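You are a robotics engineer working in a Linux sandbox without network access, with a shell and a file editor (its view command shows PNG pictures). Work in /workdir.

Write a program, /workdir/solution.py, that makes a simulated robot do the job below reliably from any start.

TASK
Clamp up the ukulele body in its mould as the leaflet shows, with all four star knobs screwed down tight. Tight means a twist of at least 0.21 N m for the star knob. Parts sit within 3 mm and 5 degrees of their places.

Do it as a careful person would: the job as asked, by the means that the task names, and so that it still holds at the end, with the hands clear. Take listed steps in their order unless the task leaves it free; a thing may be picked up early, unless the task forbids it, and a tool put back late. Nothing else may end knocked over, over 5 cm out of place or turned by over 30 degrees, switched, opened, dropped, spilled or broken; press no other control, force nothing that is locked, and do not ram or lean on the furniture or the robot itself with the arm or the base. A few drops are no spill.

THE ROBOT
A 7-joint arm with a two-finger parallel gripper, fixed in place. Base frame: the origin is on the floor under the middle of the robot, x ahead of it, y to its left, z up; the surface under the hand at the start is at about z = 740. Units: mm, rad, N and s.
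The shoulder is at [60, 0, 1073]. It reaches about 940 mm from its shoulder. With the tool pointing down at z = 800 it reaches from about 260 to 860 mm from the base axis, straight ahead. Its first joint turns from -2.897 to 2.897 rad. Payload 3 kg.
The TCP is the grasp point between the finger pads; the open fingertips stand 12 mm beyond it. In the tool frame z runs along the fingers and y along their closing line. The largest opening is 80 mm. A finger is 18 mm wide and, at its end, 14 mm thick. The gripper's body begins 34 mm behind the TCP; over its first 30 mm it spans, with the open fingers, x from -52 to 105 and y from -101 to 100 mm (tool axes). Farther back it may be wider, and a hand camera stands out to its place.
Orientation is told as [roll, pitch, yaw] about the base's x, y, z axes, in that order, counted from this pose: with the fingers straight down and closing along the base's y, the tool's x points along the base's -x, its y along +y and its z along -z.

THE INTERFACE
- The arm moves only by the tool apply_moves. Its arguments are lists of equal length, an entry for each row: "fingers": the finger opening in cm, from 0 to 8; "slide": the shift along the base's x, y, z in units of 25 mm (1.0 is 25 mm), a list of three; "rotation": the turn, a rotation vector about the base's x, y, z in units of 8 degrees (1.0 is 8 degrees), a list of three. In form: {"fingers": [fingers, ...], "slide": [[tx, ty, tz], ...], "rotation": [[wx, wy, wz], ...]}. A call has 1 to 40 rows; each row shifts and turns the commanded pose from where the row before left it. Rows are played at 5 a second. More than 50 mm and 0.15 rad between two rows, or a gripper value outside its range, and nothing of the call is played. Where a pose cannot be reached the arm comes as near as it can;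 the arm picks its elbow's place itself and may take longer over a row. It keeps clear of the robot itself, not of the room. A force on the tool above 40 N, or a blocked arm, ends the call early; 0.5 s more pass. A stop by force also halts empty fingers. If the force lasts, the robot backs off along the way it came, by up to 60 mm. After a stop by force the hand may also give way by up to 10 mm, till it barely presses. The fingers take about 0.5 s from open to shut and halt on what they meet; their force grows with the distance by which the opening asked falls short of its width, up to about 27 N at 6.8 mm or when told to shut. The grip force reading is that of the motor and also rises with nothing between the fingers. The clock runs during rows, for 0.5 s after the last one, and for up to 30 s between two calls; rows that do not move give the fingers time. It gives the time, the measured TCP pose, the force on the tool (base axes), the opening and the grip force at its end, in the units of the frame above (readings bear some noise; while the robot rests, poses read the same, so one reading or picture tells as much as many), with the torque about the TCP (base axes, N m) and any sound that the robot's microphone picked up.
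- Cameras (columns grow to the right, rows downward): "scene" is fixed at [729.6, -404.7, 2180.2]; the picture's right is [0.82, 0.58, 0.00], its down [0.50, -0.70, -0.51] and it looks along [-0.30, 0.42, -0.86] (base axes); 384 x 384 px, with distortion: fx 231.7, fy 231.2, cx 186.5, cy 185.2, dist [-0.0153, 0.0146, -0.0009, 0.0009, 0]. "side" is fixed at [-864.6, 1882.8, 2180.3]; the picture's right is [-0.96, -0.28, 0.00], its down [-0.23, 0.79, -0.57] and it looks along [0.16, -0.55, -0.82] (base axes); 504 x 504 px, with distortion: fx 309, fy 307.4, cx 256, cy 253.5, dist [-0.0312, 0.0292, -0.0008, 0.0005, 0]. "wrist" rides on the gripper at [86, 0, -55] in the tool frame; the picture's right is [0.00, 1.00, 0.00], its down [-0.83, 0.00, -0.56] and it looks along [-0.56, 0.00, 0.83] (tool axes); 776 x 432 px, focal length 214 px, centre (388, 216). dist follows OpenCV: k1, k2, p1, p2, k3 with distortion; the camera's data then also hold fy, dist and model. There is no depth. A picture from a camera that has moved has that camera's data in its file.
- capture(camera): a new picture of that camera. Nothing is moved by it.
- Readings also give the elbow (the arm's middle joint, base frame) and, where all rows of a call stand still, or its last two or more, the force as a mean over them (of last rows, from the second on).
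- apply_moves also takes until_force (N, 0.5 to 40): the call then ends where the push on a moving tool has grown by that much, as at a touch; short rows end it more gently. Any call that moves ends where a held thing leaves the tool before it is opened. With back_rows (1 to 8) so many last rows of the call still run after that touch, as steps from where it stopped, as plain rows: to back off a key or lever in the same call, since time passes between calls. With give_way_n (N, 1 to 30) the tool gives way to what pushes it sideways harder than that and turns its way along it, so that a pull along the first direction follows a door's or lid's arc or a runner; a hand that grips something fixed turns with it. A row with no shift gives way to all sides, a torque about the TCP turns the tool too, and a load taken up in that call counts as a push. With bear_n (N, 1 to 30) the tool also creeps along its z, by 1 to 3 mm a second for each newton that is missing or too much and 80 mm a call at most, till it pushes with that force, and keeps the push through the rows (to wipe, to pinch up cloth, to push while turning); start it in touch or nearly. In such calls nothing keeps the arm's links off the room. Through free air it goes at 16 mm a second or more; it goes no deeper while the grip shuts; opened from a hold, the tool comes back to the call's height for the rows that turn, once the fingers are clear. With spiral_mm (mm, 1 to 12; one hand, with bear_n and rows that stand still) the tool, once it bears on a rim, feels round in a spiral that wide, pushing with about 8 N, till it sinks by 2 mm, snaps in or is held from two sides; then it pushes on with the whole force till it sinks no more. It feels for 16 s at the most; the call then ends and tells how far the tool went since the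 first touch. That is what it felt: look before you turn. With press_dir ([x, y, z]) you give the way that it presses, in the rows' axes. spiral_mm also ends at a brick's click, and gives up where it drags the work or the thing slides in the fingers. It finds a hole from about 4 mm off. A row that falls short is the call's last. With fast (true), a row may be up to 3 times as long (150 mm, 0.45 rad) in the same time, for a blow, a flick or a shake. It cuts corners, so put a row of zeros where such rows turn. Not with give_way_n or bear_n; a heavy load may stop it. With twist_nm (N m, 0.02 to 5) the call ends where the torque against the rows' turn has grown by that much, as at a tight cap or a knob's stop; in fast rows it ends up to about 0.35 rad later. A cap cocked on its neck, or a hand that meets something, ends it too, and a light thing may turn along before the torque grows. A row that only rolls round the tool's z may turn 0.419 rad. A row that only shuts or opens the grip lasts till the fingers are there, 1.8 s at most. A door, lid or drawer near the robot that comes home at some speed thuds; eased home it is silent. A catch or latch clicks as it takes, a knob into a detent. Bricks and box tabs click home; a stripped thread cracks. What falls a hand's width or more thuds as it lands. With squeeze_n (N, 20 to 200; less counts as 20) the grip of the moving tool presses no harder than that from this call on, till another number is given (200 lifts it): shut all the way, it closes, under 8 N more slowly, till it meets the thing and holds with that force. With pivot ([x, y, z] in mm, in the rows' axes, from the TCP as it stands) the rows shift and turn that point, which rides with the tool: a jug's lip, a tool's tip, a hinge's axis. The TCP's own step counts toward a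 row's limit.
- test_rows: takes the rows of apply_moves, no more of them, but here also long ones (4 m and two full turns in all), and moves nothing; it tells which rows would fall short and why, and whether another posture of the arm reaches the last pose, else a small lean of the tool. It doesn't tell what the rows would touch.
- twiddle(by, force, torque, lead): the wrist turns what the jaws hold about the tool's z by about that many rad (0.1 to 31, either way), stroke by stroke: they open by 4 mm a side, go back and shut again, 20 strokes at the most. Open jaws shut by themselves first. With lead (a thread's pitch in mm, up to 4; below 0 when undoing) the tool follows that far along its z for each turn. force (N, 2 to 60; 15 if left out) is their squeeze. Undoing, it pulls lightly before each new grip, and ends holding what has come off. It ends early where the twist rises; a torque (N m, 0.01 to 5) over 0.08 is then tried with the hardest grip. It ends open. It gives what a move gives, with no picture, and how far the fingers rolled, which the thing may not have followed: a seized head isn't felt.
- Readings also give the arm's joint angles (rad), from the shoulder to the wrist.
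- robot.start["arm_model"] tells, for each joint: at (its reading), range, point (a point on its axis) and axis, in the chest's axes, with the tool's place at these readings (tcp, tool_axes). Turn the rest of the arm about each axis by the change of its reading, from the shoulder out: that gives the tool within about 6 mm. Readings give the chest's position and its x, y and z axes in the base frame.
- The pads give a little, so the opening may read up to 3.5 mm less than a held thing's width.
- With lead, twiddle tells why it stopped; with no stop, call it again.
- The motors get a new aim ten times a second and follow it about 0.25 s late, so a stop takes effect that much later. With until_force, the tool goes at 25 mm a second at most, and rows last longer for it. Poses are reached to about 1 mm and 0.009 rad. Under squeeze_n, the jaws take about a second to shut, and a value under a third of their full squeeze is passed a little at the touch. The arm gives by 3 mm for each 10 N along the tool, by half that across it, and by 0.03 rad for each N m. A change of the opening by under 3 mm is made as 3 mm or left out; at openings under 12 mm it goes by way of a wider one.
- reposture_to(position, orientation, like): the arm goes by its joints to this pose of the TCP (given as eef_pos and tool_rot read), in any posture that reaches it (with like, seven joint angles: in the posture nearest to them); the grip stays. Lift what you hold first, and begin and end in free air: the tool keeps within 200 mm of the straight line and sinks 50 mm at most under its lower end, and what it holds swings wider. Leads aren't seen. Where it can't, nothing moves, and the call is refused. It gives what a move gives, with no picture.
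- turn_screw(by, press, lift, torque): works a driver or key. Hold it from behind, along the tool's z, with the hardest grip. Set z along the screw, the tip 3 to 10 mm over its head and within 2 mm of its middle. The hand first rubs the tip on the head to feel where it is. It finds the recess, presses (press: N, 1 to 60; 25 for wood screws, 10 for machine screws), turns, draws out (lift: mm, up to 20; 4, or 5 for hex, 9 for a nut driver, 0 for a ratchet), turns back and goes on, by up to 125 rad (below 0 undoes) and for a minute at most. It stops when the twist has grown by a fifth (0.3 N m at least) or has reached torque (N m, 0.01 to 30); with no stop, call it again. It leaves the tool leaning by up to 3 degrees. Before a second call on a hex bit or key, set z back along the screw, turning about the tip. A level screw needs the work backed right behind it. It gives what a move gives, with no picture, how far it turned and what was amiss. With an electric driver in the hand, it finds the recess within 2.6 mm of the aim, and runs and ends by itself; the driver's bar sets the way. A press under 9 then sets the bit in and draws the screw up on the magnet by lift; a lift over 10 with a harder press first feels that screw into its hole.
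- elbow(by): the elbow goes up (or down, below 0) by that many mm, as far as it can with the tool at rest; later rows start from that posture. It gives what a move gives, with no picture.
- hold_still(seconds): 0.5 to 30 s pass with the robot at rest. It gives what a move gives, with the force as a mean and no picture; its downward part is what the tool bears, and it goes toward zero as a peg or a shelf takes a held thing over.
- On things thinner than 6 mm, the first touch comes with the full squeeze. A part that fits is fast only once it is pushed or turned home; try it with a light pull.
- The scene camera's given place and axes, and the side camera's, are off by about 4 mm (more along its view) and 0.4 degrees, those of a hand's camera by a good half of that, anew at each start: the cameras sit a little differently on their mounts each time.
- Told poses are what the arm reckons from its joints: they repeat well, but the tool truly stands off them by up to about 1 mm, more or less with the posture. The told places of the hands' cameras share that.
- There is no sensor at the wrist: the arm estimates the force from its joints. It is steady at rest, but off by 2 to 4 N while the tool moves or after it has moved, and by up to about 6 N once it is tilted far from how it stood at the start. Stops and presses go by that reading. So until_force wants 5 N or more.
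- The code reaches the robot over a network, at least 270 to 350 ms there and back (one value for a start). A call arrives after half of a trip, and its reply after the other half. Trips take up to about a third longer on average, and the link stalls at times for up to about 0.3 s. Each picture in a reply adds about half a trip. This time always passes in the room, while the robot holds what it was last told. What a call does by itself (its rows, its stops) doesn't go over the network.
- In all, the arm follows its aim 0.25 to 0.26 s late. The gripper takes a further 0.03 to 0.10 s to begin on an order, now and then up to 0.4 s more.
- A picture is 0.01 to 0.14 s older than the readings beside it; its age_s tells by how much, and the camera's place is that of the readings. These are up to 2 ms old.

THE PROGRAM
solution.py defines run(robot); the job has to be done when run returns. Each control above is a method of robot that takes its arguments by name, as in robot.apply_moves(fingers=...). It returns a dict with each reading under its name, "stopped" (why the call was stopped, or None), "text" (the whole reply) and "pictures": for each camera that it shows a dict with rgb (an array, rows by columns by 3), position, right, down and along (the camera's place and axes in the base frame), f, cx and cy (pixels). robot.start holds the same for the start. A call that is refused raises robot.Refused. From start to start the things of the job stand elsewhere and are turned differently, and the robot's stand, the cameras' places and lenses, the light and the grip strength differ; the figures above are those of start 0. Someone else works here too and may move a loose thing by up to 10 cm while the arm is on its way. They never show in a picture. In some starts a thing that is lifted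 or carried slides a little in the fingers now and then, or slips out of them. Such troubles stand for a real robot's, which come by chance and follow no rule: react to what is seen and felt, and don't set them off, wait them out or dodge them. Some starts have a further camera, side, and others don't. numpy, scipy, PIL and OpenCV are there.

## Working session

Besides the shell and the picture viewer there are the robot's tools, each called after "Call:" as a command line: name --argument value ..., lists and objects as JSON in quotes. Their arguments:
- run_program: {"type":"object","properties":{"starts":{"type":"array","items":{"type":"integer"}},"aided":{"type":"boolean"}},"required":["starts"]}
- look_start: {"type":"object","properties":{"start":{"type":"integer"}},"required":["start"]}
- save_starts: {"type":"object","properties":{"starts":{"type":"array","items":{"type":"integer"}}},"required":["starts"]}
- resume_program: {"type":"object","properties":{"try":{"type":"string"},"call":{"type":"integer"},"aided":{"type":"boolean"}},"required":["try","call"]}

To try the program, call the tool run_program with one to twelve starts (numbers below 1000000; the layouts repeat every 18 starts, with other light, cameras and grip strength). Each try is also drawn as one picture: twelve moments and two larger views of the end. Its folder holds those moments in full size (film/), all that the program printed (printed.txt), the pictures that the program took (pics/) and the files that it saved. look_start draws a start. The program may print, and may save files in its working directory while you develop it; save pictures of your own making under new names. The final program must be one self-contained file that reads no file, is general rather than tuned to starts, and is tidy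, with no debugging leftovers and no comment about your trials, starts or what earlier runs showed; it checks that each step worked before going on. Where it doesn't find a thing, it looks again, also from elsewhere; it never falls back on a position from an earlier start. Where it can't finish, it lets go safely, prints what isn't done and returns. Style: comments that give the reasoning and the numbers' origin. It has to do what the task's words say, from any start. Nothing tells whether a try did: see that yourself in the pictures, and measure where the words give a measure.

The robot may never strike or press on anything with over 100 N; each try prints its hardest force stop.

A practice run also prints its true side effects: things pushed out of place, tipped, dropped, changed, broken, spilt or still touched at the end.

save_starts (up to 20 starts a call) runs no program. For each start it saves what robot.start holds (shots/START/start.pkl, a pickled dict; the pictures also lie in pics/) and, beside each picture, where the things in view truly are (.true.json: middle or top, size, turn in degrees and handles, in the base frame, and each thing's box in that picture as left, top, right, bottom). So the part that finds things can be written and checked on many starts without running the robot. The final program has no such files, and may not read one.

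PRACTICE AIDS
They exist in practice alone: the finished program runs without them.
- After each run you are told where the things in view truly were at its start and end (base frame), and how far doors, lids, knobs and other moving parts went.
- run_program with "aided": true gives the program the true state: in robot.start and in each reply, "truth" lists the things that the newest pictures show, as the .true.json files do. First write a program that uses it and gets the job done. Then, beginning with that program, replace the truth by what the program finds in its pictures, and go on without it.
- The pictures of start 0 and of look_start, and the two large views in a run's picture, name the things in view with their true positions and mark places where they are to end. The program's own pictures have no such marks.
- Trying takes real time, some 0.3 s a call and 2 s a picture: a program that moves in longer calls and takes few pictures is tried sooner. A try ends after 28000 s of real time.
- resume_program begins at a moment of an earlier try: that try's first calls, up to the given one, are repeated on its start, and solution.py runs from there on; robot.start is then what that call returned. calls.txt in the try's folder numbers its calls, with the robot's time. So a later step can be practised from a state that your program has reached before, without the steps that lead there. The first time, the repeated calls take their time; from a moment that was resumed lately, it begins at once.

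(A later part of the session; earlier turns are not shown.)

```bash
cd /workdir; cat dev/h_job.py
```

```text
# ----------------------------------------------------------------------------
# The job
# ----------------------------------------------------------------------------
# The twist that ends a quick stroke. The arm's torque reading strays by 0.2 N m and more,
# so this only tells that a knob is down, not yet that it is tight.
TWIST = 0.45
LOBE = np.pi / 3


def screwed(T, angle):
    """A pose turned clockwise about the vertical through it, and sunk as a thread takes it."""
    return nudged(T, np.r_[0, 0, -PITCH * angle / (2 * np.pi), 0, 0, -angle])


class Job(Workplace):
    def __init__(self, robot):
        super().__init__(robot)
        self.grip = None      # how the load is held
        self.balked = []      # the hand's poses in which a grip has just failed

    # -- Looking ---------------------------------------------------------------
    def refit(self, part, view, spread):
        """Corrects the pose of a part that isn't in the hand. Returns the share of it that is borne out."""
        T, share = fit([view], part.shape, part.T, spread, self.screens(view, part), (7, 5, 3, 2, 1.5),
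                       max(1.2, part.radius / 40))
        say('  refit', part.name, gap(part.T, T) * DEG, share)  #DBG
        part.T = T
        return share

    def see_load(self, view):
        """Measures how the part sits in the fingers, and tells whether the picture shows that.
        It can only slide along the pads and pivot on them."""
        part, tool = self.load, view.tool
        if view.opening < EMPTY:
            raise Dropped(f"the {part.name} is gone from the fingers")
        if self.grip.askew:
            return False
        # A curved edge may also twist a little between the pads, and a knob spin till it lies on its lobes.
        curved = part in self.parts[:2] or part.shape is SOUNDBOARD
        spins, play = ((0, -1.5, 1.5, -3, 3) if curved else [0]), 0.03
        before, closing, along, slide = tool @ part.held, tool[:3, 1], tool[:3, 2], 2
        if part.shape is KNOB:
            spins, play, along = (0, 15, 30, 45), 0.3, before[:3, 2]
        if part.shape is WASHER:      # the fingers hide its width, so its distance can't be seen and is kept
            along, slide = unit(before[:3, 3] - view.eye), 0.2
        # A brace is too narrow to tell its distance by, which would pass for a shift along it.
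        lengthwise = 0.4 if part in self.braces else 2
        axes, others = squared(np.c_[np.cross(closing, along), closing, along]), self.screens(view, part)

        def rated(T, reaches=(6, 4, 2.5, 1.5)):
            if part.shape is WASHER:
                T = shifted(T, along * (along @ (before - T)[:3, 3]))
            spread = lengthwise, 0.4, slide, 0.03, 0.06, play
            T, share = fit([view], part.shape, T, spread, others, reaches, 1.5, axes)
            # Lines in the background may suit a wrong pose, so the less it has moved the likelier it is.
            # Any straight one would suit a flat part seen edge on.
            moved = np.linalg.norm(part.strays(T, before), axis=1).max()
            edge_on = part.shape in (WASHER, SOUNDBOARD) and abs(carry(inv(T), view.eye)[2]) < 18
            return 0 if edge_on else share - min(0.007 * moved, 0.12), T

        found = [rated(before, (2.5, 1.5))]
        found += [rated(nudged(tool, np.r_[0, 0, 0, axes[:, 2] * deg(spin)]) @ part.held) for spin in spins]
        for enough, swing, travel in ((0.82, 30, 8), (0.6, 80, 16)):
            if max(rating for rating, _ in found) < enough:
                stances = [pose(R=rot(axes[:, 1] * deg(angle)) @ rot(axes[:, 2] * deg(spin)) @ tool[:3, :3]) @ part.held
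                           for angle in np.arange(-swing, swing + 0.1, min(120 / part.radius, 5)) for spin in spins]
                spots = carry(tool, np.mgrid[-travel:travel + 1:2, 0:1, -6:travel + 5:2].reshape(3, -1).T)
                found += map(rated, sweep([Grain(view)], part.shape, stances, spots, 2, 3))
        share, T = max(found, key=lambda fitted: fitted[0])
        say('  held', carry(inv(tool) @ T @ inv(part.held), 0 * Z), gap(part.held, inv(tool) @ T)[3:] * 57.3, share, self.arm.opening)  #DBG
        if share > 0.45:
            part.held = inv(tool) @ T
        return share > 0.45

    def see_mould(self, view):
        """The mould as the hand sees it from here, which takes out the arm's own error of about a millimetre.
        It stands loose on the workboard: if a knock has shifted it, all that is fitted has gone along."""
        before, others = self.mould.T, self.screens(view, self.mould)
        T, share = fit([view], MOULD, before, (1.5, 1.5, 1, 0.003, 0.003, 0.005), others, (3, 2, 1.5), 3)
        say('  mould', carry(T, RIM * Z) - carry(before, RIM * Z), gap(before, T)[3:] * 57.3, share)  #DBG
        if share < 0.8 or np.linalg.norm(carry(T, RIM * Z) - carry(before, RIM * Z)) > 2:
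            starts = [shifted(before, (x, y, 0)) for x in (-5, 0, 5) for y in (-5, 0, 5)]
            moved, rating = max((fit([view], MOULD, start, (4, 4, 0.1, 1e-5, 1e-5, 0.03), others, (8, 5, 3, 2, 1.5), 3)
                                 for start in starts), key=lambda found: found[1])
            say('  MOULD MOVED', gap(before, moved) * DEG, rating)  #DBG
            if rating > max(0.8, share - 0.05):
                for thing in [self.mould] + [part for part in self.parts if part.done]:
                    thing.T = moved @ inv(before) @ thing.T
                return moved
        return T if share > 0.45 else before

    # -- Taking and putting down -------------------------------------------------
    def planner(self, part):
        seat = self.mould.T @ part.seat
        return Planner(self.arm.chain, self.space(part), part, seat, lambda: self.staged(part), self.balked)

    def plan(self, part):
        """The next move for a part, and the steps that make it."""
        planner = self.planner(part)
        ways = [(functools.partial(planner.way, stops=stops), (self.take, self.set_down if stops else self.seat))
                for stops in range(4 * planner.takeable(part.T))]
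        ways += [(planner.anyhow, (self.take, self.set_down))]
        for way, steps in ways + [(planner.dragging, (self.drag,)), (planner.pulling, (self.drag,))]:
            move = way(part.T)
            if move:
                say('plan', part.name, 'stops', getattr(way, 'keywords', {}).get('stops', getattr(way, '__name__', '')), 'cost', move.cost, 'grip', move.grip.T[:3, 3], move.grip.T[:3, 1], 'tilt', np.degrees(np.arccos(-np.array([(move.start @ move.grip.T)[2, 2], (move.end @ move.grip.T)[2, 2]]).clip(-1, 1))))  #DBG
                return move, steps
        # A new look may show it otherwise, and for want of others the failed grips get another try.
        self.balked = []
        self.lose(part, part.T)
        raise Trouble(f"can't get a grip on the {part.name}")

    def approach(self, part, move):
        """Looks at the part from close by, since it may have been moved. Returns the hand's pose for the grip."""
        part.T, planned = move.start, move.start @ move.grip.T
        self.travel(backed(planned, Planner.HOVER))
        view = self.arm.look()
        if len(Edges(view, part.shape, part.T, self.screens(view, part), 1.2).pixels) < 15:
            return planned      # it is hidden from here, and only the fingers can tell
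        share = self.refit(part, view, (3, 3, 1, 0.004, 0.004, 0.05))
        moved, turned = apart(move.start, part.T)
        # A dark part in the hand's shadow shows few edges; that they lie where they should is then enough.
        if share < (0.45 if moved < 2 and turned < 0.05 else 0.62):
            self.balked.append(planned)
            self.lose(part, move.start)
            raise Trouble(f"the {part.name} isn't where it was")
        if moved > 5:
            raise Trouble(f"the {part.name} has shifted")
        return part.T @ move.grip.T

    def drag(self, part, move):
        """Slides a part along with the fingertips."""
        arm = self.arm
        arm.fingers = move.grip.width
        pressed = raised(self.approach(part, move), -3.5)
        arm.line(raised(pressed, 14))
        # Sent 3.5 mm into its top, the stretched arm presses with 5 N. Elsewhere 2 mm past the touch give more.
        if arm.creep(pressed, 2) and arm.chain.slack(pressed) > 80:
            pressed = raised(pressed, np.clip((arm.tool - pressed)[2, 3] - 2, 0, 2.5))
        say('  touch', gap(pressed, arm.tool) * DEG)  #DBG
        if apart(pressed, arm.tool)[0] < 7:      # else the wrong fingertip has come down on it
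            arm.play([pressed] * 3 + between(pressed, move.end @ inv(move.start) @ pressed, 4), until_force=20)
            say('  dragged', arm.force, gap(move.end @ move.grip.T, arm.tool) * DEG, arm.joints)  #DBG
        arm.play(between(arm.aim, raised(arm.aim, 15), 5))
        arm.line(backed(arm.aim, 40))
        say('  expected', carry(inv(self.mould.T), part.centre(move.end)), (inv(self.mould.T) @ move.end)[:3, 0])  #DBG
        self.lose(part, move.end)

    def take(self, part, move):
        """Grips a part and lifts it."""
        arm, grip = self.arm, move.grip
        arm.fingers = grip.before
        goal = self.approach(part, move)
        arm.line(backed(goal, 24))
        # Heights are good to a millimetre or so, which is too much for a washer that lies flat: there the
        # fingertips are sent on to graze the bench, and further still after a miss.
        deeper = 1.4 + 0.5 * min(len(self.balked), 2) if grip.grazes else 0
        # A fingertip may touch the bench a little early; a part that isn't thin is still held well then.
        there = (not arm.creep(raised(goal, -deeper), 4)
                 or apart(goal, arm.tool)[0] < np.clip(min(part.high - part.low) / 2, 2, 5))
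        if there:
            arm.set_fingers(0)
        short = carry(inv(arm.tool), goal[:3, 3]) * [1, 0, 1]
        say('  gripped', arm.opening, arm.force, gap(goal, arm.tool) * DEG)  #DBG
        if not (there and grip.least < arm.opening < grip.width + 3.5):
            arm.set_fingers(grip.before)
            arm.line(backed(arm.aim, 40))
            self.balked.append(goal)
            self.lose(part, part.T)
            raise Trouble(f"the fingers didn't get hold of the {part.name}")
        part.held, self.load, self.grip, self.balked = pose(short) @ grip.held, part, grip, []
        if arm.creep(raised(arm.aim, 30), 5):      # it is under something
            arm.creep(backed(arm.aim, 30), 5)

    def let_go(self):
        arm, part = self.arm, self.load
        part.T, self.load = arm.tool @ part.held, None
        arm.set_fingers(self.grip.after)
        arm.line(backed(arm.aim, 45))

    def set_down(self, part, move):
        arm, end, held = self.arm, move.end, part.held
        self.travel(raised(end, 30) @ inv(held))
        sure = self.see_load(arm.look())
        if apart(held, part.held)[1] > deg(20):      # too far for the hand to follow: the bench rights it
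            part.held, sure = held, False
        goal = end @ inv(part.held)
        goal = raised(goal, max(0.3, 0.8 - self.space().over_ground(goal[None], hand_boxes(self.grip.after))[0]))
        arm.line(raised(goal, 6 if sure else 18))
        arm.creep(goal, 2.5)
        say('  set down', str(arm.reply['stopped'])[:18], arm.force, gap(goal, arm.tool) * DEG)  #DBG
        self.let_go()
        # It may have toppled.
        part.T = end
        if self.refit(part, arm.look(), (3, 3, 1, 0.02, 0.02, 0.2)) < 0.75:
            self.lose(part, end)
        else:
            part.T = self.settled(part, part.T)

    def park(self):
        """Puts the load down on a free place, whichever way it is held."""
        part = self.load
        self.arm.creep(raised(self.arm.aim, part.depth + 5), 5)
        for held in (part.held, self.grip.held):      # as it hangs now, else as it was taken
            end = self.planner(part).resting(inv(held), self.grip.after)
            if end is not None:
                part.held = held
                return self.set_down(part, Move(0, self.grip, None, end))
        raise Stuck(f"there is no room to put the {part.name} down")

    # -- Fitting -------------------------------------------------------------------
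    def feel_down(self, goal, depth, sway):
        """Lowers the load 4 mm past the tops of its pins or the edge of its slot, `depth` above the goal.
        To find the way in, it first strokes to and fro in ever new directions, bearing with 2 to 7 N.
        Rows under 1 mm aren't played, and each is doubled for the arm to follow."""
        if sway:
            rows = [shifted(goal, Z * (depth - z) + sway * rot(Z * k * deg(155)) @ X)
                    for k, z in enumerate(np.linspace(0.5, 2.3, 15))]
            self.arm.play([T for T in rows for _ in range(2)], until_force=16)
        self.arm.play([raised(goal, depth - 4)] * 2, until_force=8)

    def enter(self, part, seat):
        """Gets the part down its pins or into its slot, which have no lead-in. A long part that catches
        at one end pivots in the fingers without any force to be felt: a picture tells."""
        arm = self.arm
        for sway in (0, 1.0, 1.5, 1.0, 2.0, 1.5, 2.5):
            goal = seat @ inv(part.held)
            if self.space().hand_clear(raised(goal, 3), self.grip.after) < 0:
                raise Trouble(f"the {part.name} has slid too far in the fingers")
            arm.line(raised(goal, part.depth + 3), 8)
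            self.feel_down(goal, part.depth, sway)
            stop = arm.reply['stopped']  #DBG
            if not self.see_load(arm.look()):
                break
            heights = part.strays(arm.tool @ part.held, seat)[:, 2]
            say('  enter', sway, stop and stop[:18], arm.force, 'heights', heights.min() - part.depth, heights.max() - part.depth, self.off(seat))  #DBG
            if heights.max() < part.depth - 1.8:
                # A knob is let go just short of its thread, and a washer before the fingertips, which reach
                # under it, press on the bar: that would lever up the bar's other end.
                under = -carry(inv(part.held), [(-9, 0, 12), (9, 0, 12)])[:, 2].min()
                short = max(under - 0.3, 2) if part.shape is WASHER else THREAD + 1 if part.shape is KNOB else 0.5
                end = raised(seat, short) @ inv(part.held)
                arm.creep(end)
                say('  down', str(arm.reply['stopped'])[:18], arm.force, self.off(seat))  #DBG
                # A brace with one end on a pocket's cheek stops 3 to 4 mm high. Only now that its other end
                # is down does stroking bear on that one.
                if part in self.braces and (arm.tool - end)[2, 3] > 2:
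                    self.feel_down(end, (arm.tool - end)[2, 3], 1.5)
                    arm.creep(end)
                    say('  down again', str(arm.reply['stopped'])[:18], arm.force, self.off(seat))  #DBG
                if apart(end, arm.tool)[0] < (2.2 if part in self.braces else 4):
                    return
                heights = part.strays(arm.tool @ part.held, seat)[:, 2]
            arm.line(raised(arm.aim, max(part.depth + 2 - heights.min(), 3)), 8)
        raise Trouble(f"the {part.name} doesn't go in")

    def off(self, seat):  #DBG
        return (np.kron(np.eye(2), self.mould.T[:3, :3].T) @ gap(seat, self.arm.tool @ self.load.held)) * DEG  #DBG

    def seat(self, part, move):
        """Brings the held part to its seat, lets go and checks that it stays there."""
        arm, first, second = self.arm, part is self.parts[0], part is self.parts[1]
        nominal = inv(self.mould.T) @ move.end
        # The spreader passes the short brace's pockets on their neck side and slides under them.
        # The second side passes the ends of the first a little wide, above the mould's rim.
        aside, height = (-24 * Y, 36) if part.shape is SPREADER else (-3 * X, 41) if second else (0 * X, None)
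        hover = raised(self.mould.T @ shifted(nominal, aside), part.over) @ inv(part.held)
        if part.shape is BAR and carry(inv(self.mould.T), arm.aim[:3, 3])[0] > MOULD[0].high[0]:
            # Turned crosswise first, it can't fall into the slot beside the mould, where no finger would reach it.
            arm.travel(shifted(hover, self.mould.T[:3, :3] @ [160, -nominal[1, 3], 10]), self.space(), part)
        self.travel(hover)
        view = arm.look()
        if not self.see_load(view):
            raise Trouble(f"can't make out how the {part.name} is held")
        M = self.see_mould(view)
        # The sides go in a little short of the mould's wall, so as not to catch on its rim.
        seat = M @ shifted(nominal, -1.5 * X if first else 0.5 * X if second else 0 * X)
        if height:
            arm.line(raised(M @ shifted(nominal, aside), height) @ inv(part.held), 8)
            arm.creep(raised(seat, height) @ inv(part.held))
        self.enter(part, seat)
        if first:
            arm.creep(M @ shifted(nominal, 0.7 * X + 0.5 * Z) @ inv(part.held))
        self.let_go()
        if part in self.braces:      # a raised end shows only from the side
            self.travel(shifted(arm.aim, M[:3, :3] @ [0, -70 * np.sign(nominal[1, 3]), 5]))
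        self.check(part, raised(M @ nominal, THREAD if part.shape is KNOB else 0))
        if part.shape is not KNOB:      # the seat itself tells best where it is
            part.T = self.mould.T @ nominal

    def check(self, part, seat):
        """A single picture mixes up height and slant, so it is asked whether it fits the part in its seat
        about as well as in any pose nearby."""
        view, left = self.arm.look(), part.T
        part.T, spin = seat, 0.2 if part.shape is KNOB else 0.005
        in_seat, seated = self.refit(part, view, (0.5, 0.5, 0.3, 0.002, 0.002, spin)), part.T
        part.T = left
        anywhere = self.refit(part, view, (3, 3, 3, 0.05, 0.05, 0.05))
        say('==', part.name, in_seat, anywhere, gap(seat, seated) * DEG, gap(seat, part.T) * DEG)  #DBG
        if in_seat > max(0.55, anywhere - 0.15) and apart(seat, seated)[0] < 2.5:
            part.T, part.done = seated, True
            return
        if anywhere < 0.62:
            self.lose(part, left)
        raise Trouble(f"the {part.name} isn't in its seat")

    def install(self, part):
        """Takes a part to its seat. After any trouble it begins anew from how things then lie."""
        for attempt in range(20):
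            if part.done:
                return
            try:
                if self.load:
                    self.park()
                    if part.shape is BAR and part.T is not None:      # from above it isn't clear where it ends
                        self.lose(part, part.T)
                    if part is self.parts[1]:      # in catching, it may have levered the first side off the wall
                        self.parts[0].done = False
                        self.install(self.parts[0])
                if part.T is None:
                    self.hunt(part, attempt)
                if part.T is None:
                    raise Stuck(f"can't find the {part.name}")
                move, steps = self.plan(part)
                for step in steps:
                    step(part, move)
            except Stuck:
                raise
            except Trouble as trouble:
                print(f"Trying again: {trouble}.")
                say('TROUBLE', trouble, self.arm.opening, carry(inv(self.mould.T), self.arm.tool[:3, 3]), self.arm.reply['text'][-160:].replace('\n', ' | '))  #DBG
                if self.load and (isinstance(trouble, Dropped) or self.arm.opening < EMPTY):
                    self.lose(part, self.arm.tool @ part.held)
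        if not part.done:
            raise Stuck(f"the {part.name} can't be got into its seat")

    def confirm(self, washer):
        """Looks at a washer again before a knob hides it, and puts it back if it has come off its stud."""
        for turn in (0.4, -0.4, 1.2):
            view = self.look_at(washer.centre(), 130, turn, 0.45)
            seen = view and self.refit(washer, view, (1, 1, 0.3, 0.005, 0.005, 0.005)) > 0.55
            washer.T = self.mould.T @ washer.seat
            if seen:
                return
        print(f"Trying again: the {washer.name} isn't on its stud.")
        washer.done = False
        self.lose(washer, washer.T)
        self.install(washer)

    # -- Screwing the knobs down -----------------------------------------------------
    def straddle(self, knob):
        """Brings the open fingers round a knob on its stud, where the joints have most room for a stroke.
        Returns that pose and the lobes that a stroke may pass. Near the base the elbow folds too far for an
        upright hand, so it leans, and then turns less far."""
        arm, chain, stud = self.arm, self.arm.chain, carry(self.mould.T, knob.seat[:3, 3])
        # The axis is taken halfway between the stud as surveyed and the knob as seen.
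        upright = flat(*(stud + knob.T[:3, 3])[:2] / 2, knob.T[2, 3], yaw_of(knob.T))

        def room(T, lobes):
            angles = np.linspace(0, LOBE * lobes + deg(20), 2 * lobes + 3)
            postures = [chain.posture(screwed(T, angle)) for angle in angles]
            return min(-1 if q is None else min(chain.roll_left(q), 5 * chain.fold_left(q)) for q in postures)

        for lean, lobes in ((0, 3), (24, 2), (24, 1)):
            grips = from_above(8 * Z, Y, 26.8, 0, {lean, -lean})[::2]
            poses = [upright @ twin @ grip.T for twin in knob.twins for grip in grips]
            goal = max([T for T in poses if T[2, 0] > -0.01], key=lambda T: room(T, lobes))      # camera up
            if room(goal, lobes) > 0.4:
                break
        arm.fingers = 40
        self.travel(raised(goal, 30))
        if arm.creep(goal, 6) and apart(goal, arm.tool)[0] > 3:
            raise Trouble("the fingers don't get round a star knob")
        return goal, lobes

    def stroke(self, begin, angle, hard):
        """Turns the knob, pressing a little so that its thread takes, and goes back with open fingers.
        Tells whether the knob held back: the twist ended the stroke, or the lobes forced the jaws apart.
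        A `hard` stroke heeds only the jaws. With the lobes' 15 mm lever, parting them takes 0.3 N m even
        of a weak grip of 20 N, which is the proof of the 0.21 N m asked for."""
        arm = self.arm
        most = 0.4 if begin[2, 2] < -0.999 else 0.14      # what a row may turn
        arm.set_fingers(0)
        width = arm.opening
        # Each way's first row doesn't turn: it only makes up for how far the hand has strayed.
        angles = np.linspace(0, angle, int(angle / (0.06 if hard else most)) + 2)
        rows = [raised(screwed(begin, a), -0.25 * a) for a in angles]
        # A hard stroke goes by 10 degrees: past the lobes' tips, 30 degrees on, the jaws would turn the knob back.
        for first in range(0, len(rows), 3) if hard else [0]:
            stopped = arm.play(rows[first:first + 3]) if hard else arm.play(rows, twist_nm=TWIST)
            held_back = width > 20 and ("torque" in (stopped or "") or arm.opening > width + 1.5)
            if stopped or held_back:
                break
        say('    stroke', hard, first, stopped and stopped[:30], np.array(arm.reply['torque']), arm.force, width, arm.opening)  #DBG
        turned = wrap(yaw_of(begin @ inv(arm.tool)) - angle / 2) + angle / 2
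        arm.set_fingers(40)
        arm.glide([raised(screwed(begin, a), PITCH * (a - turned) / (2 * np.pi))
                   for a in np.linspace(turned, 0, int(abs(turned) / most) + 2)])
        return held_back

    def wind(self, knob, lobes, beyond=0.0, hard=False):
        """Turns a knob on by so many lobes, or till it holds back; after whole lobes the fingers meet its flats
        again. A last stroke may go `beyond` that. Returns whether it held back, and its height above its seat."""
        arm, (begin, most), stopped = self.arm, self.straddle(knob), False
        strokes = [LOBE * min(most, lobes - done) for done in range(0, lobes, most)]
        strokes[-1] += beyond
        for angle in strokes:
            stopped = self.stroke(begin, angle, hard)
            if stopped:
                break
            begin, knob.T = (raised(T, -PITCH * angle / (2 * np.pi)) for T in (begin, knob.T))
        view = arm.look()
        arm.line(raised(arm.aim, 30))
        others = self.screens(view, knob)
        # It may have stayed behind, if its thread didn't take at once.
        T, share = max((fit([view], KNOB, knob.T @ flat(0, 0, z, deg(spin)), (1, 1, 2, 0.01, 0.01, 0.2), others,
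                            (6, 4, 2.5, 1.5), 1.2) for spin in (0, 15, 30, 45) for z in (0, 2.5)),
                       key=lambda found: found[1])
        say('  knob', gap(self.mould.T @ knob.seat, T) * DEG, share)  #DBG
        if share < 0.55:
            raise Trouble("a star knob isn't to be seen on its stud")
        knob.T = T
        return stopped, T[2, 3] - knob.seat[2, 3]

    def run_down(self, knob):
        """Spins a knob down to just above its washer. Any further and it would lever the bar about
        the soundboard's edge, lifting the other end above the start of the thread."""
        height = knob.T[2, 3] - knob.seat[2, 3]
        for _ in range(6):
            if height < 2.2:
                return
            _, height = self.wind(knob, int(np.clip(round(6 * (height - 1.7) / PITCH), 3, 18)))
        raise Trouble("a star knob doesn't run down its thread")

    def tighten(self):
        """Goes crosswise round the knobs, half a turn at a time, till each has held back; these strokes end
        between two flats, where slipping jaws show. Then each must hold back a hard stroke and be seen down
        on its washer, in two rounds running, since one knob's pull may ease the others."""
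        knobs = [self.parts[k] for k in (-4, -1, -3, -2)]
        loose, rounds = knobs, 0
        for _ in range(18):
            if loose:
                loose = [knob for knob in loose if not self.wind(knob, 3, deg(20))[0]]
                continue
            tries = [self.wind(knob, 1, deg(20), hard=True) for knob in knobs]
            loose = [knob for knob, (held_back, height) in zip(knobs, tries) if not held_back or height > 1.8]
            rounds = 0 if loose else rounds + 1
            if rounds == 2:
                return
        raise Trouble("a star knob doesn't come tight")

    # -- The whole -------------------------------------------------------------------
    def persist(self, step, *arguments):
        """Does a step with empty fingers, and again if it goes wrong."""
        for left in (2, 1, 0):
            try:
                return step(*arguments)
            except Trouble as trouble:
                say('TROUBLE', traceback.format_exc()[-90:].strip().split('\n')[-1])  #DBG
                if not left:
                    raise
                print(f"Trying again: {trouble}.")
                self.withdraw(40)

    def withdraw(self, height):
        """Puts down what is held, opens the fingers and lifts the hand."""
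        if self.load:
            try:
                self.park()
            except Trouble:
                # Lowered till it touches, it is at least not dropped.
                self.arm.creep(raised(self.arm.aim, BENCH - self.arm.aim[2, 3]), 5)
                self.let_go()
        self.arm.set_fingers(max(self.arm.fingers, 40))
        self.arm.creep(raised(self.arm.aim, height), 5)

    def work(self):
        self.persist(self.survey)
        self.persist(self.spot_leaflet)
        self.persist(self.take_stock)
        washers, knobs = self.parts[-8:-4], self.parts[-4:]
        for part in self.parts[:-4]:
            self.install(part)
        for washer in washers:
            self.persist(self.confirm, washer)
        for knob in knobs:
            self.install(knob)
            self.persist(self.run_down, knob)
        self.persist(self.tighten)
```

```bash
cd /workdir; cat dev/t76.py; cat dev/t75.py; cat dev/t73.py; cat dev/x4.py; cat dev/rep.sh; cat dev/z_run.py
```

```text
__name__='x'
exec(open('/workdir/dev/t75.py').read())
errs={}
for r in sorted(glob.glob('runs/057_*')):
    D=pickle.load(open(r+'/close.pkl','rb')); txt=open(r+'/log.txt').read(); s=r[-3:]
    pic=lambda n:int(re.findall(r'\[(\d+) c\d+ \d+s\] == '+n,txt)[-1])-1
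    for i,n,by in ((5,'long brace','short brace'),(6,'short brace','medium brace')):
        _,v0,l0=job(D,pic(n)); w,v,l=job(D,pic(by)); p=w.parts[i]; seat=p.T
        z=[t['centre'][2] for ll in (l0,l) for t in ll['truth'] if t['name']==n]
        res=[]
        for e in (0,1,-1):
            st=seat@pose((0,0,0),rot(Y*e*9.5/(2*p.high[0]))); st=raised(st,4.7*abs(e))
            T,sh=fit([v0,v],p.shape,st,(1,1,2,.03,.03,.03),w.screens(v,p),(5,3,2,1.5),2)
            res.append((round(sh,2),round(p.strays(T,seat)[:,2].max(),1)))
        s+=f" | {n[:5]} {z} "+' '.join('%.2f/%.1f'%x for x in res)
    print(s)
    for k in [int(x) for x in re.findall(r'\[(\d+) c\d+ \d+s\]   refit clamp bar[^\n]*\n[^\n]*gripped',txt)]:
        w,v,l=job(D,k-1); p=next(p for p in w.parts[9:11] if not p.done); T0=p.T
        tr=min((t for t in l['truth'] if t['name']=='clamp bar'),key=lambda t:np.linalg.norm(t['centre']-T0[:3,3]))
        for sp in (3,10):
            T,_=fit([v],p.shape,T0,(sp,sp,1,.004,.004,.05),w.screens(v,p),(7,5,3,2,1.5),3)
            errs.setdefault((r[-3:]=='248',sp),[]).append(abs((T[:3,3]-tr['centre'])@T[:3,0]))
for k,v in errs.items(): print(k,np.round(sorted(v)[-12:],1))
exec(open('/workdir/dev/lib.py').read())
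import re,types
out=[]; say=lambda *a:out.append(a)
def job(D,k):
    l=D['log'][k]; w=Job.__new__(Job); Workplace.__init__.__globals__['Arm']=lambda r:types.SimpleNamespace(); Workplace.__init__(w,None)
    w.mould.T=w.board.T=w.rests.T=D['M']; w.leaflet.T=l['leaflet']
    for p,(T,H),d in zip(w.parts,l['parts'],l['done']):
        p.T,p.held,p.done=T,H,d
        if H is not None: w.load=p
    m=Mount(l['pic'],l['tool']); m.T=D['mount']; v=View(l['pic'],l['tool'],l['opening'],m); w.arm.look=lambda:v
    return w,v,l
if __name__=='__main__':
  for r in sorted(glob.glob('runs/057_*')):
    D=pickle.load(open(r+'/close.pkl','rb')); txt=open(r+'/log.txt').read(); s=r[-3:]
    for i,n,by in ((5,'long brace','short brace'),(6,'short brace','medium brace')):
        k=int(re.findall(r'\[(\d+) c\d+ \d+s\] == '+by,txt)[-1])-1
        w,v,l=job(D,k); p=w.parts[i]; seat=p.T; p.T=raised(seat,3); p.done=False
        try: w.check(p,seat); ok='ok '
        except Trouble: ok='BAD'
        a=out[-1]; s+=f" | {n[:5]} {ok} {a[2]:.2f} {a[3]:.2f} dz {a[5][2]:.1f} true {[t['centre'][2] for t in l['truth'] if t['name']==n]}"
    print(s)
  for r,ks in (('251',(84,95,102,106,117,125,136,191)),('238',(65,119,))):
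    D=pickle.load(open(f'runs/057_start{r}/close.pkl','rb'))
    for k in ks:
        w,v,l=job(D,k-1); t=time.time(); w.see_mould(v); print(r,k,out[-1][0],out[-1][1],round(out[-1][-1],2),'%.1fs'%(time.time()-t))
  D=pickle.load(open('runs/057_start248/close.pkl','rb'))
  for k in (73,74,84,85):
    w,v,l=job(D,k-1); p=w.parts[10]; T0=p.T; tr=min((t for t in l['truth'] if t['name']=='clamp bar'),key=lambda t:np.linalg.norm(t['centre']-T0[:3,3]))
    print(k,T0[:3,3],tr['centre'],[(T[:3,3].round(1),round(s,2)) for T,s in (fit([v],p.shape,T0,(3,3,1,.004,.004,.05),w.screens(v,p),re_,3) for re_ in ((7,5,3,2,1.5),(14,10,7,5,3,2,1.5)))])
exec(open('/workdir/dev/lib.py').read())
import re
for r in sorted(glob.glob('runs/057_*')):
    D=pickle.load(open(r+'/close.pkl','rb')); L=D['log']; txt=open(r+'/log.txt').read(); s=r[-3:]
    for n in ('long brace','short brace','medium brace'):
        k=int(re.findall(r'\[(\d+) c\d+ \d+s\] == '+n,txt)[-1])-1
        s+=' | '+' '.join('%d/%d'%(t['centre'][2],t['tilt']) for j in (k-1,k,k+4) for t in L[j]['truth'] if t['name']==n)
    print(s)
D=pickle.load(open('runs/057_start248/close.pkl','rb')); L=D['log']; M=D['M']; print(M[:3,3],np.degrees(yaw_of(M)))
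for k in list(range(73,82)):
    l=L[k]; H=l['parts'][10][1]
    if H is None: continue
    T=l['tool']@H
    print(k+1,T[:3,3],round(np.degrees(yaw_of(T)),1),[(t['centre'],t['yaw'],t['tilt']) for t in l['truth'] if t['name']=='clamp bar' and np.linalg.norm(t['centre']-T[:3,3])<30],[(t['centre'],t['yaw']) for t in l['truth'] if t['name']=='body mould'])
from PIL import Image
W=Image.new('RGB',(1552,432))
for i,k in enumerate((74,76)): W.paste(Image.fromarray(L[k]['pic']['rgb']),(776*i,0))
W.save('/tmp/v.png')


import pickle, time, traceback, base64, zlib
LOG=[]; STATES=[]; OUT=open('log.txt','w'); DEG=np.array([1,1,1,57.3,57.3,57.3]); CALLS=[0]; T0=time.time()
np.set_printoptions(precision=2,suppress=True,linewidth=200)
STATE=None
def say(*a):
    print(f'[{len(LOG)} c{CALLS[0]} {time.time()-T0:.0f}s]',*[round(float(x),2) if isinstance(x,(float,np.floating)) else x for x in a],file=OUT,flush=True)
class Counted:
    def __init__(s,r): s._r=r; s.start=r.start; s.Refused=r.Refused
    def __getattr__(s,n):
        f=getattr(s._r,n)
        def g(**k):
            CALLS[0]+=1; r=f(**k); t=r.get('text','')
            if r.get('stopped') and not any(x in r['stopped'] for x in ('torque',)): say('   STOP',n,r['stopped'][:150],r.get('eef_pos'),r.get('force'))
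            for line in t.split('\n'):
                if line.startswith(('sound','heard','micro')): say('   SOUND',line[:100])
            return r
        return g
def logged(w):
    arm=w.arm
    def look():
        arm.rest(); r=arm.robot.capture(camera='wrist'); v=View(r['pictures']['wrist'],arm.tool,arm.opening,arm.mount)
        LOG.append(dict(pic=r['pictures']['wrist'],tool=arm.tool,opening=arm.opening,truth=r.get('truth'),q=arm.joints,parts=[(p.T,p.held if p is w.load else None) for p in w.parts],done=[p.done for p in w.parts],call=CALLS[0],leaflet=w.leaflet.T)); return v
    arm.look=look
def restored(robot):
    S=pickle.loads(zlib.decompress(base64.b64decode(STATE))); r=Counted(robot); CALLS[0]=S['call']
    r.start=dict(S['start'],**{k:v for k,v in robot.start.items() if k!='pictures'}); r.start['chest position']=S['start']['chest position']; r.start['chest axes']=S['start']['chest axes']
    w=Job(r); w.arm.mount.T=S['mount']; w.mould.T=w.board.T=w.rests.T=S['M']; w.leaflet.T=S['leaflet']; w.arm.fingers=w.arm.opening
    for p,(T,H),d in zip(w.parts,S['parts'],S['done']):
        p.T,p.done,p.held=T,d,H; p.last_seen=w.mould.T@flat(0,420 if p.shape is KNOB else -280,BOARD)
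        if H is not None: w.load=p; w.arm.fingers=0; w.grip=p.grips[0]
    return w
def main(w):
    if STATE is not None: w.survey=w.spot_leaflet=w.take_stock=lambda:None
    w.work(); w.withdraw(100); print('done')
def run(robot):
    cv2.setNumThreads(1)
    w=Job(Counted(robot)) if STATE is None else restored(robot); logged(w)
    try: main(w)
    except Exception: say(traceback.format_exc()); print(traceback.format_exc()[-300:])
    finally:
        pickle.dump(dict(log=LOG,M=w.mould.T,mount=w.arm.mount.T),open('close.pkl','wb'))
#!/bin/bash
# summary of the newest runs
cd /workdir; n=$(ls runs | tail -1 | cut -c1-3); n=${1:-$n}
for r in runs/${n}_*; do echo "$r: $(grep -c '\] == ' $r/log.txt) checks; last: $(tail -1 $r/log.txt | cut -c1-110)"; grep "TROUBLE\|Error\|SOUND\|plan.*stops [^0]\|STOP.*\(40 N\|block\|left\)" $r/log.txt | sed 's/ grip \[.*\] tilt/ tilt/; s/ | chest.*//; s/\] [^]]*joints allow.*/]/' | cut -c1-140 | head -${2:-25}; done

def run(robot):
    job = Job(robot)
    try:
        job.work()
        print("The body is clamped up in its mould, and all four star knobs are tight.")
    except Exception as trouble:      # whatever went wrong, the hand still has to let go
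        left = [f"fit the {part.name}" for part in job.parts if not part.done] + ["tighten the star knobs"]
        print(f"Not finished: {trouble}. Still to do: {', '.join(left)}.")
    try:
        job.withdraw(100)
    except (Trouble, robot.Refused) as trouble:
        print(f"The hand may not be clear of the work: {trouble}.")
```

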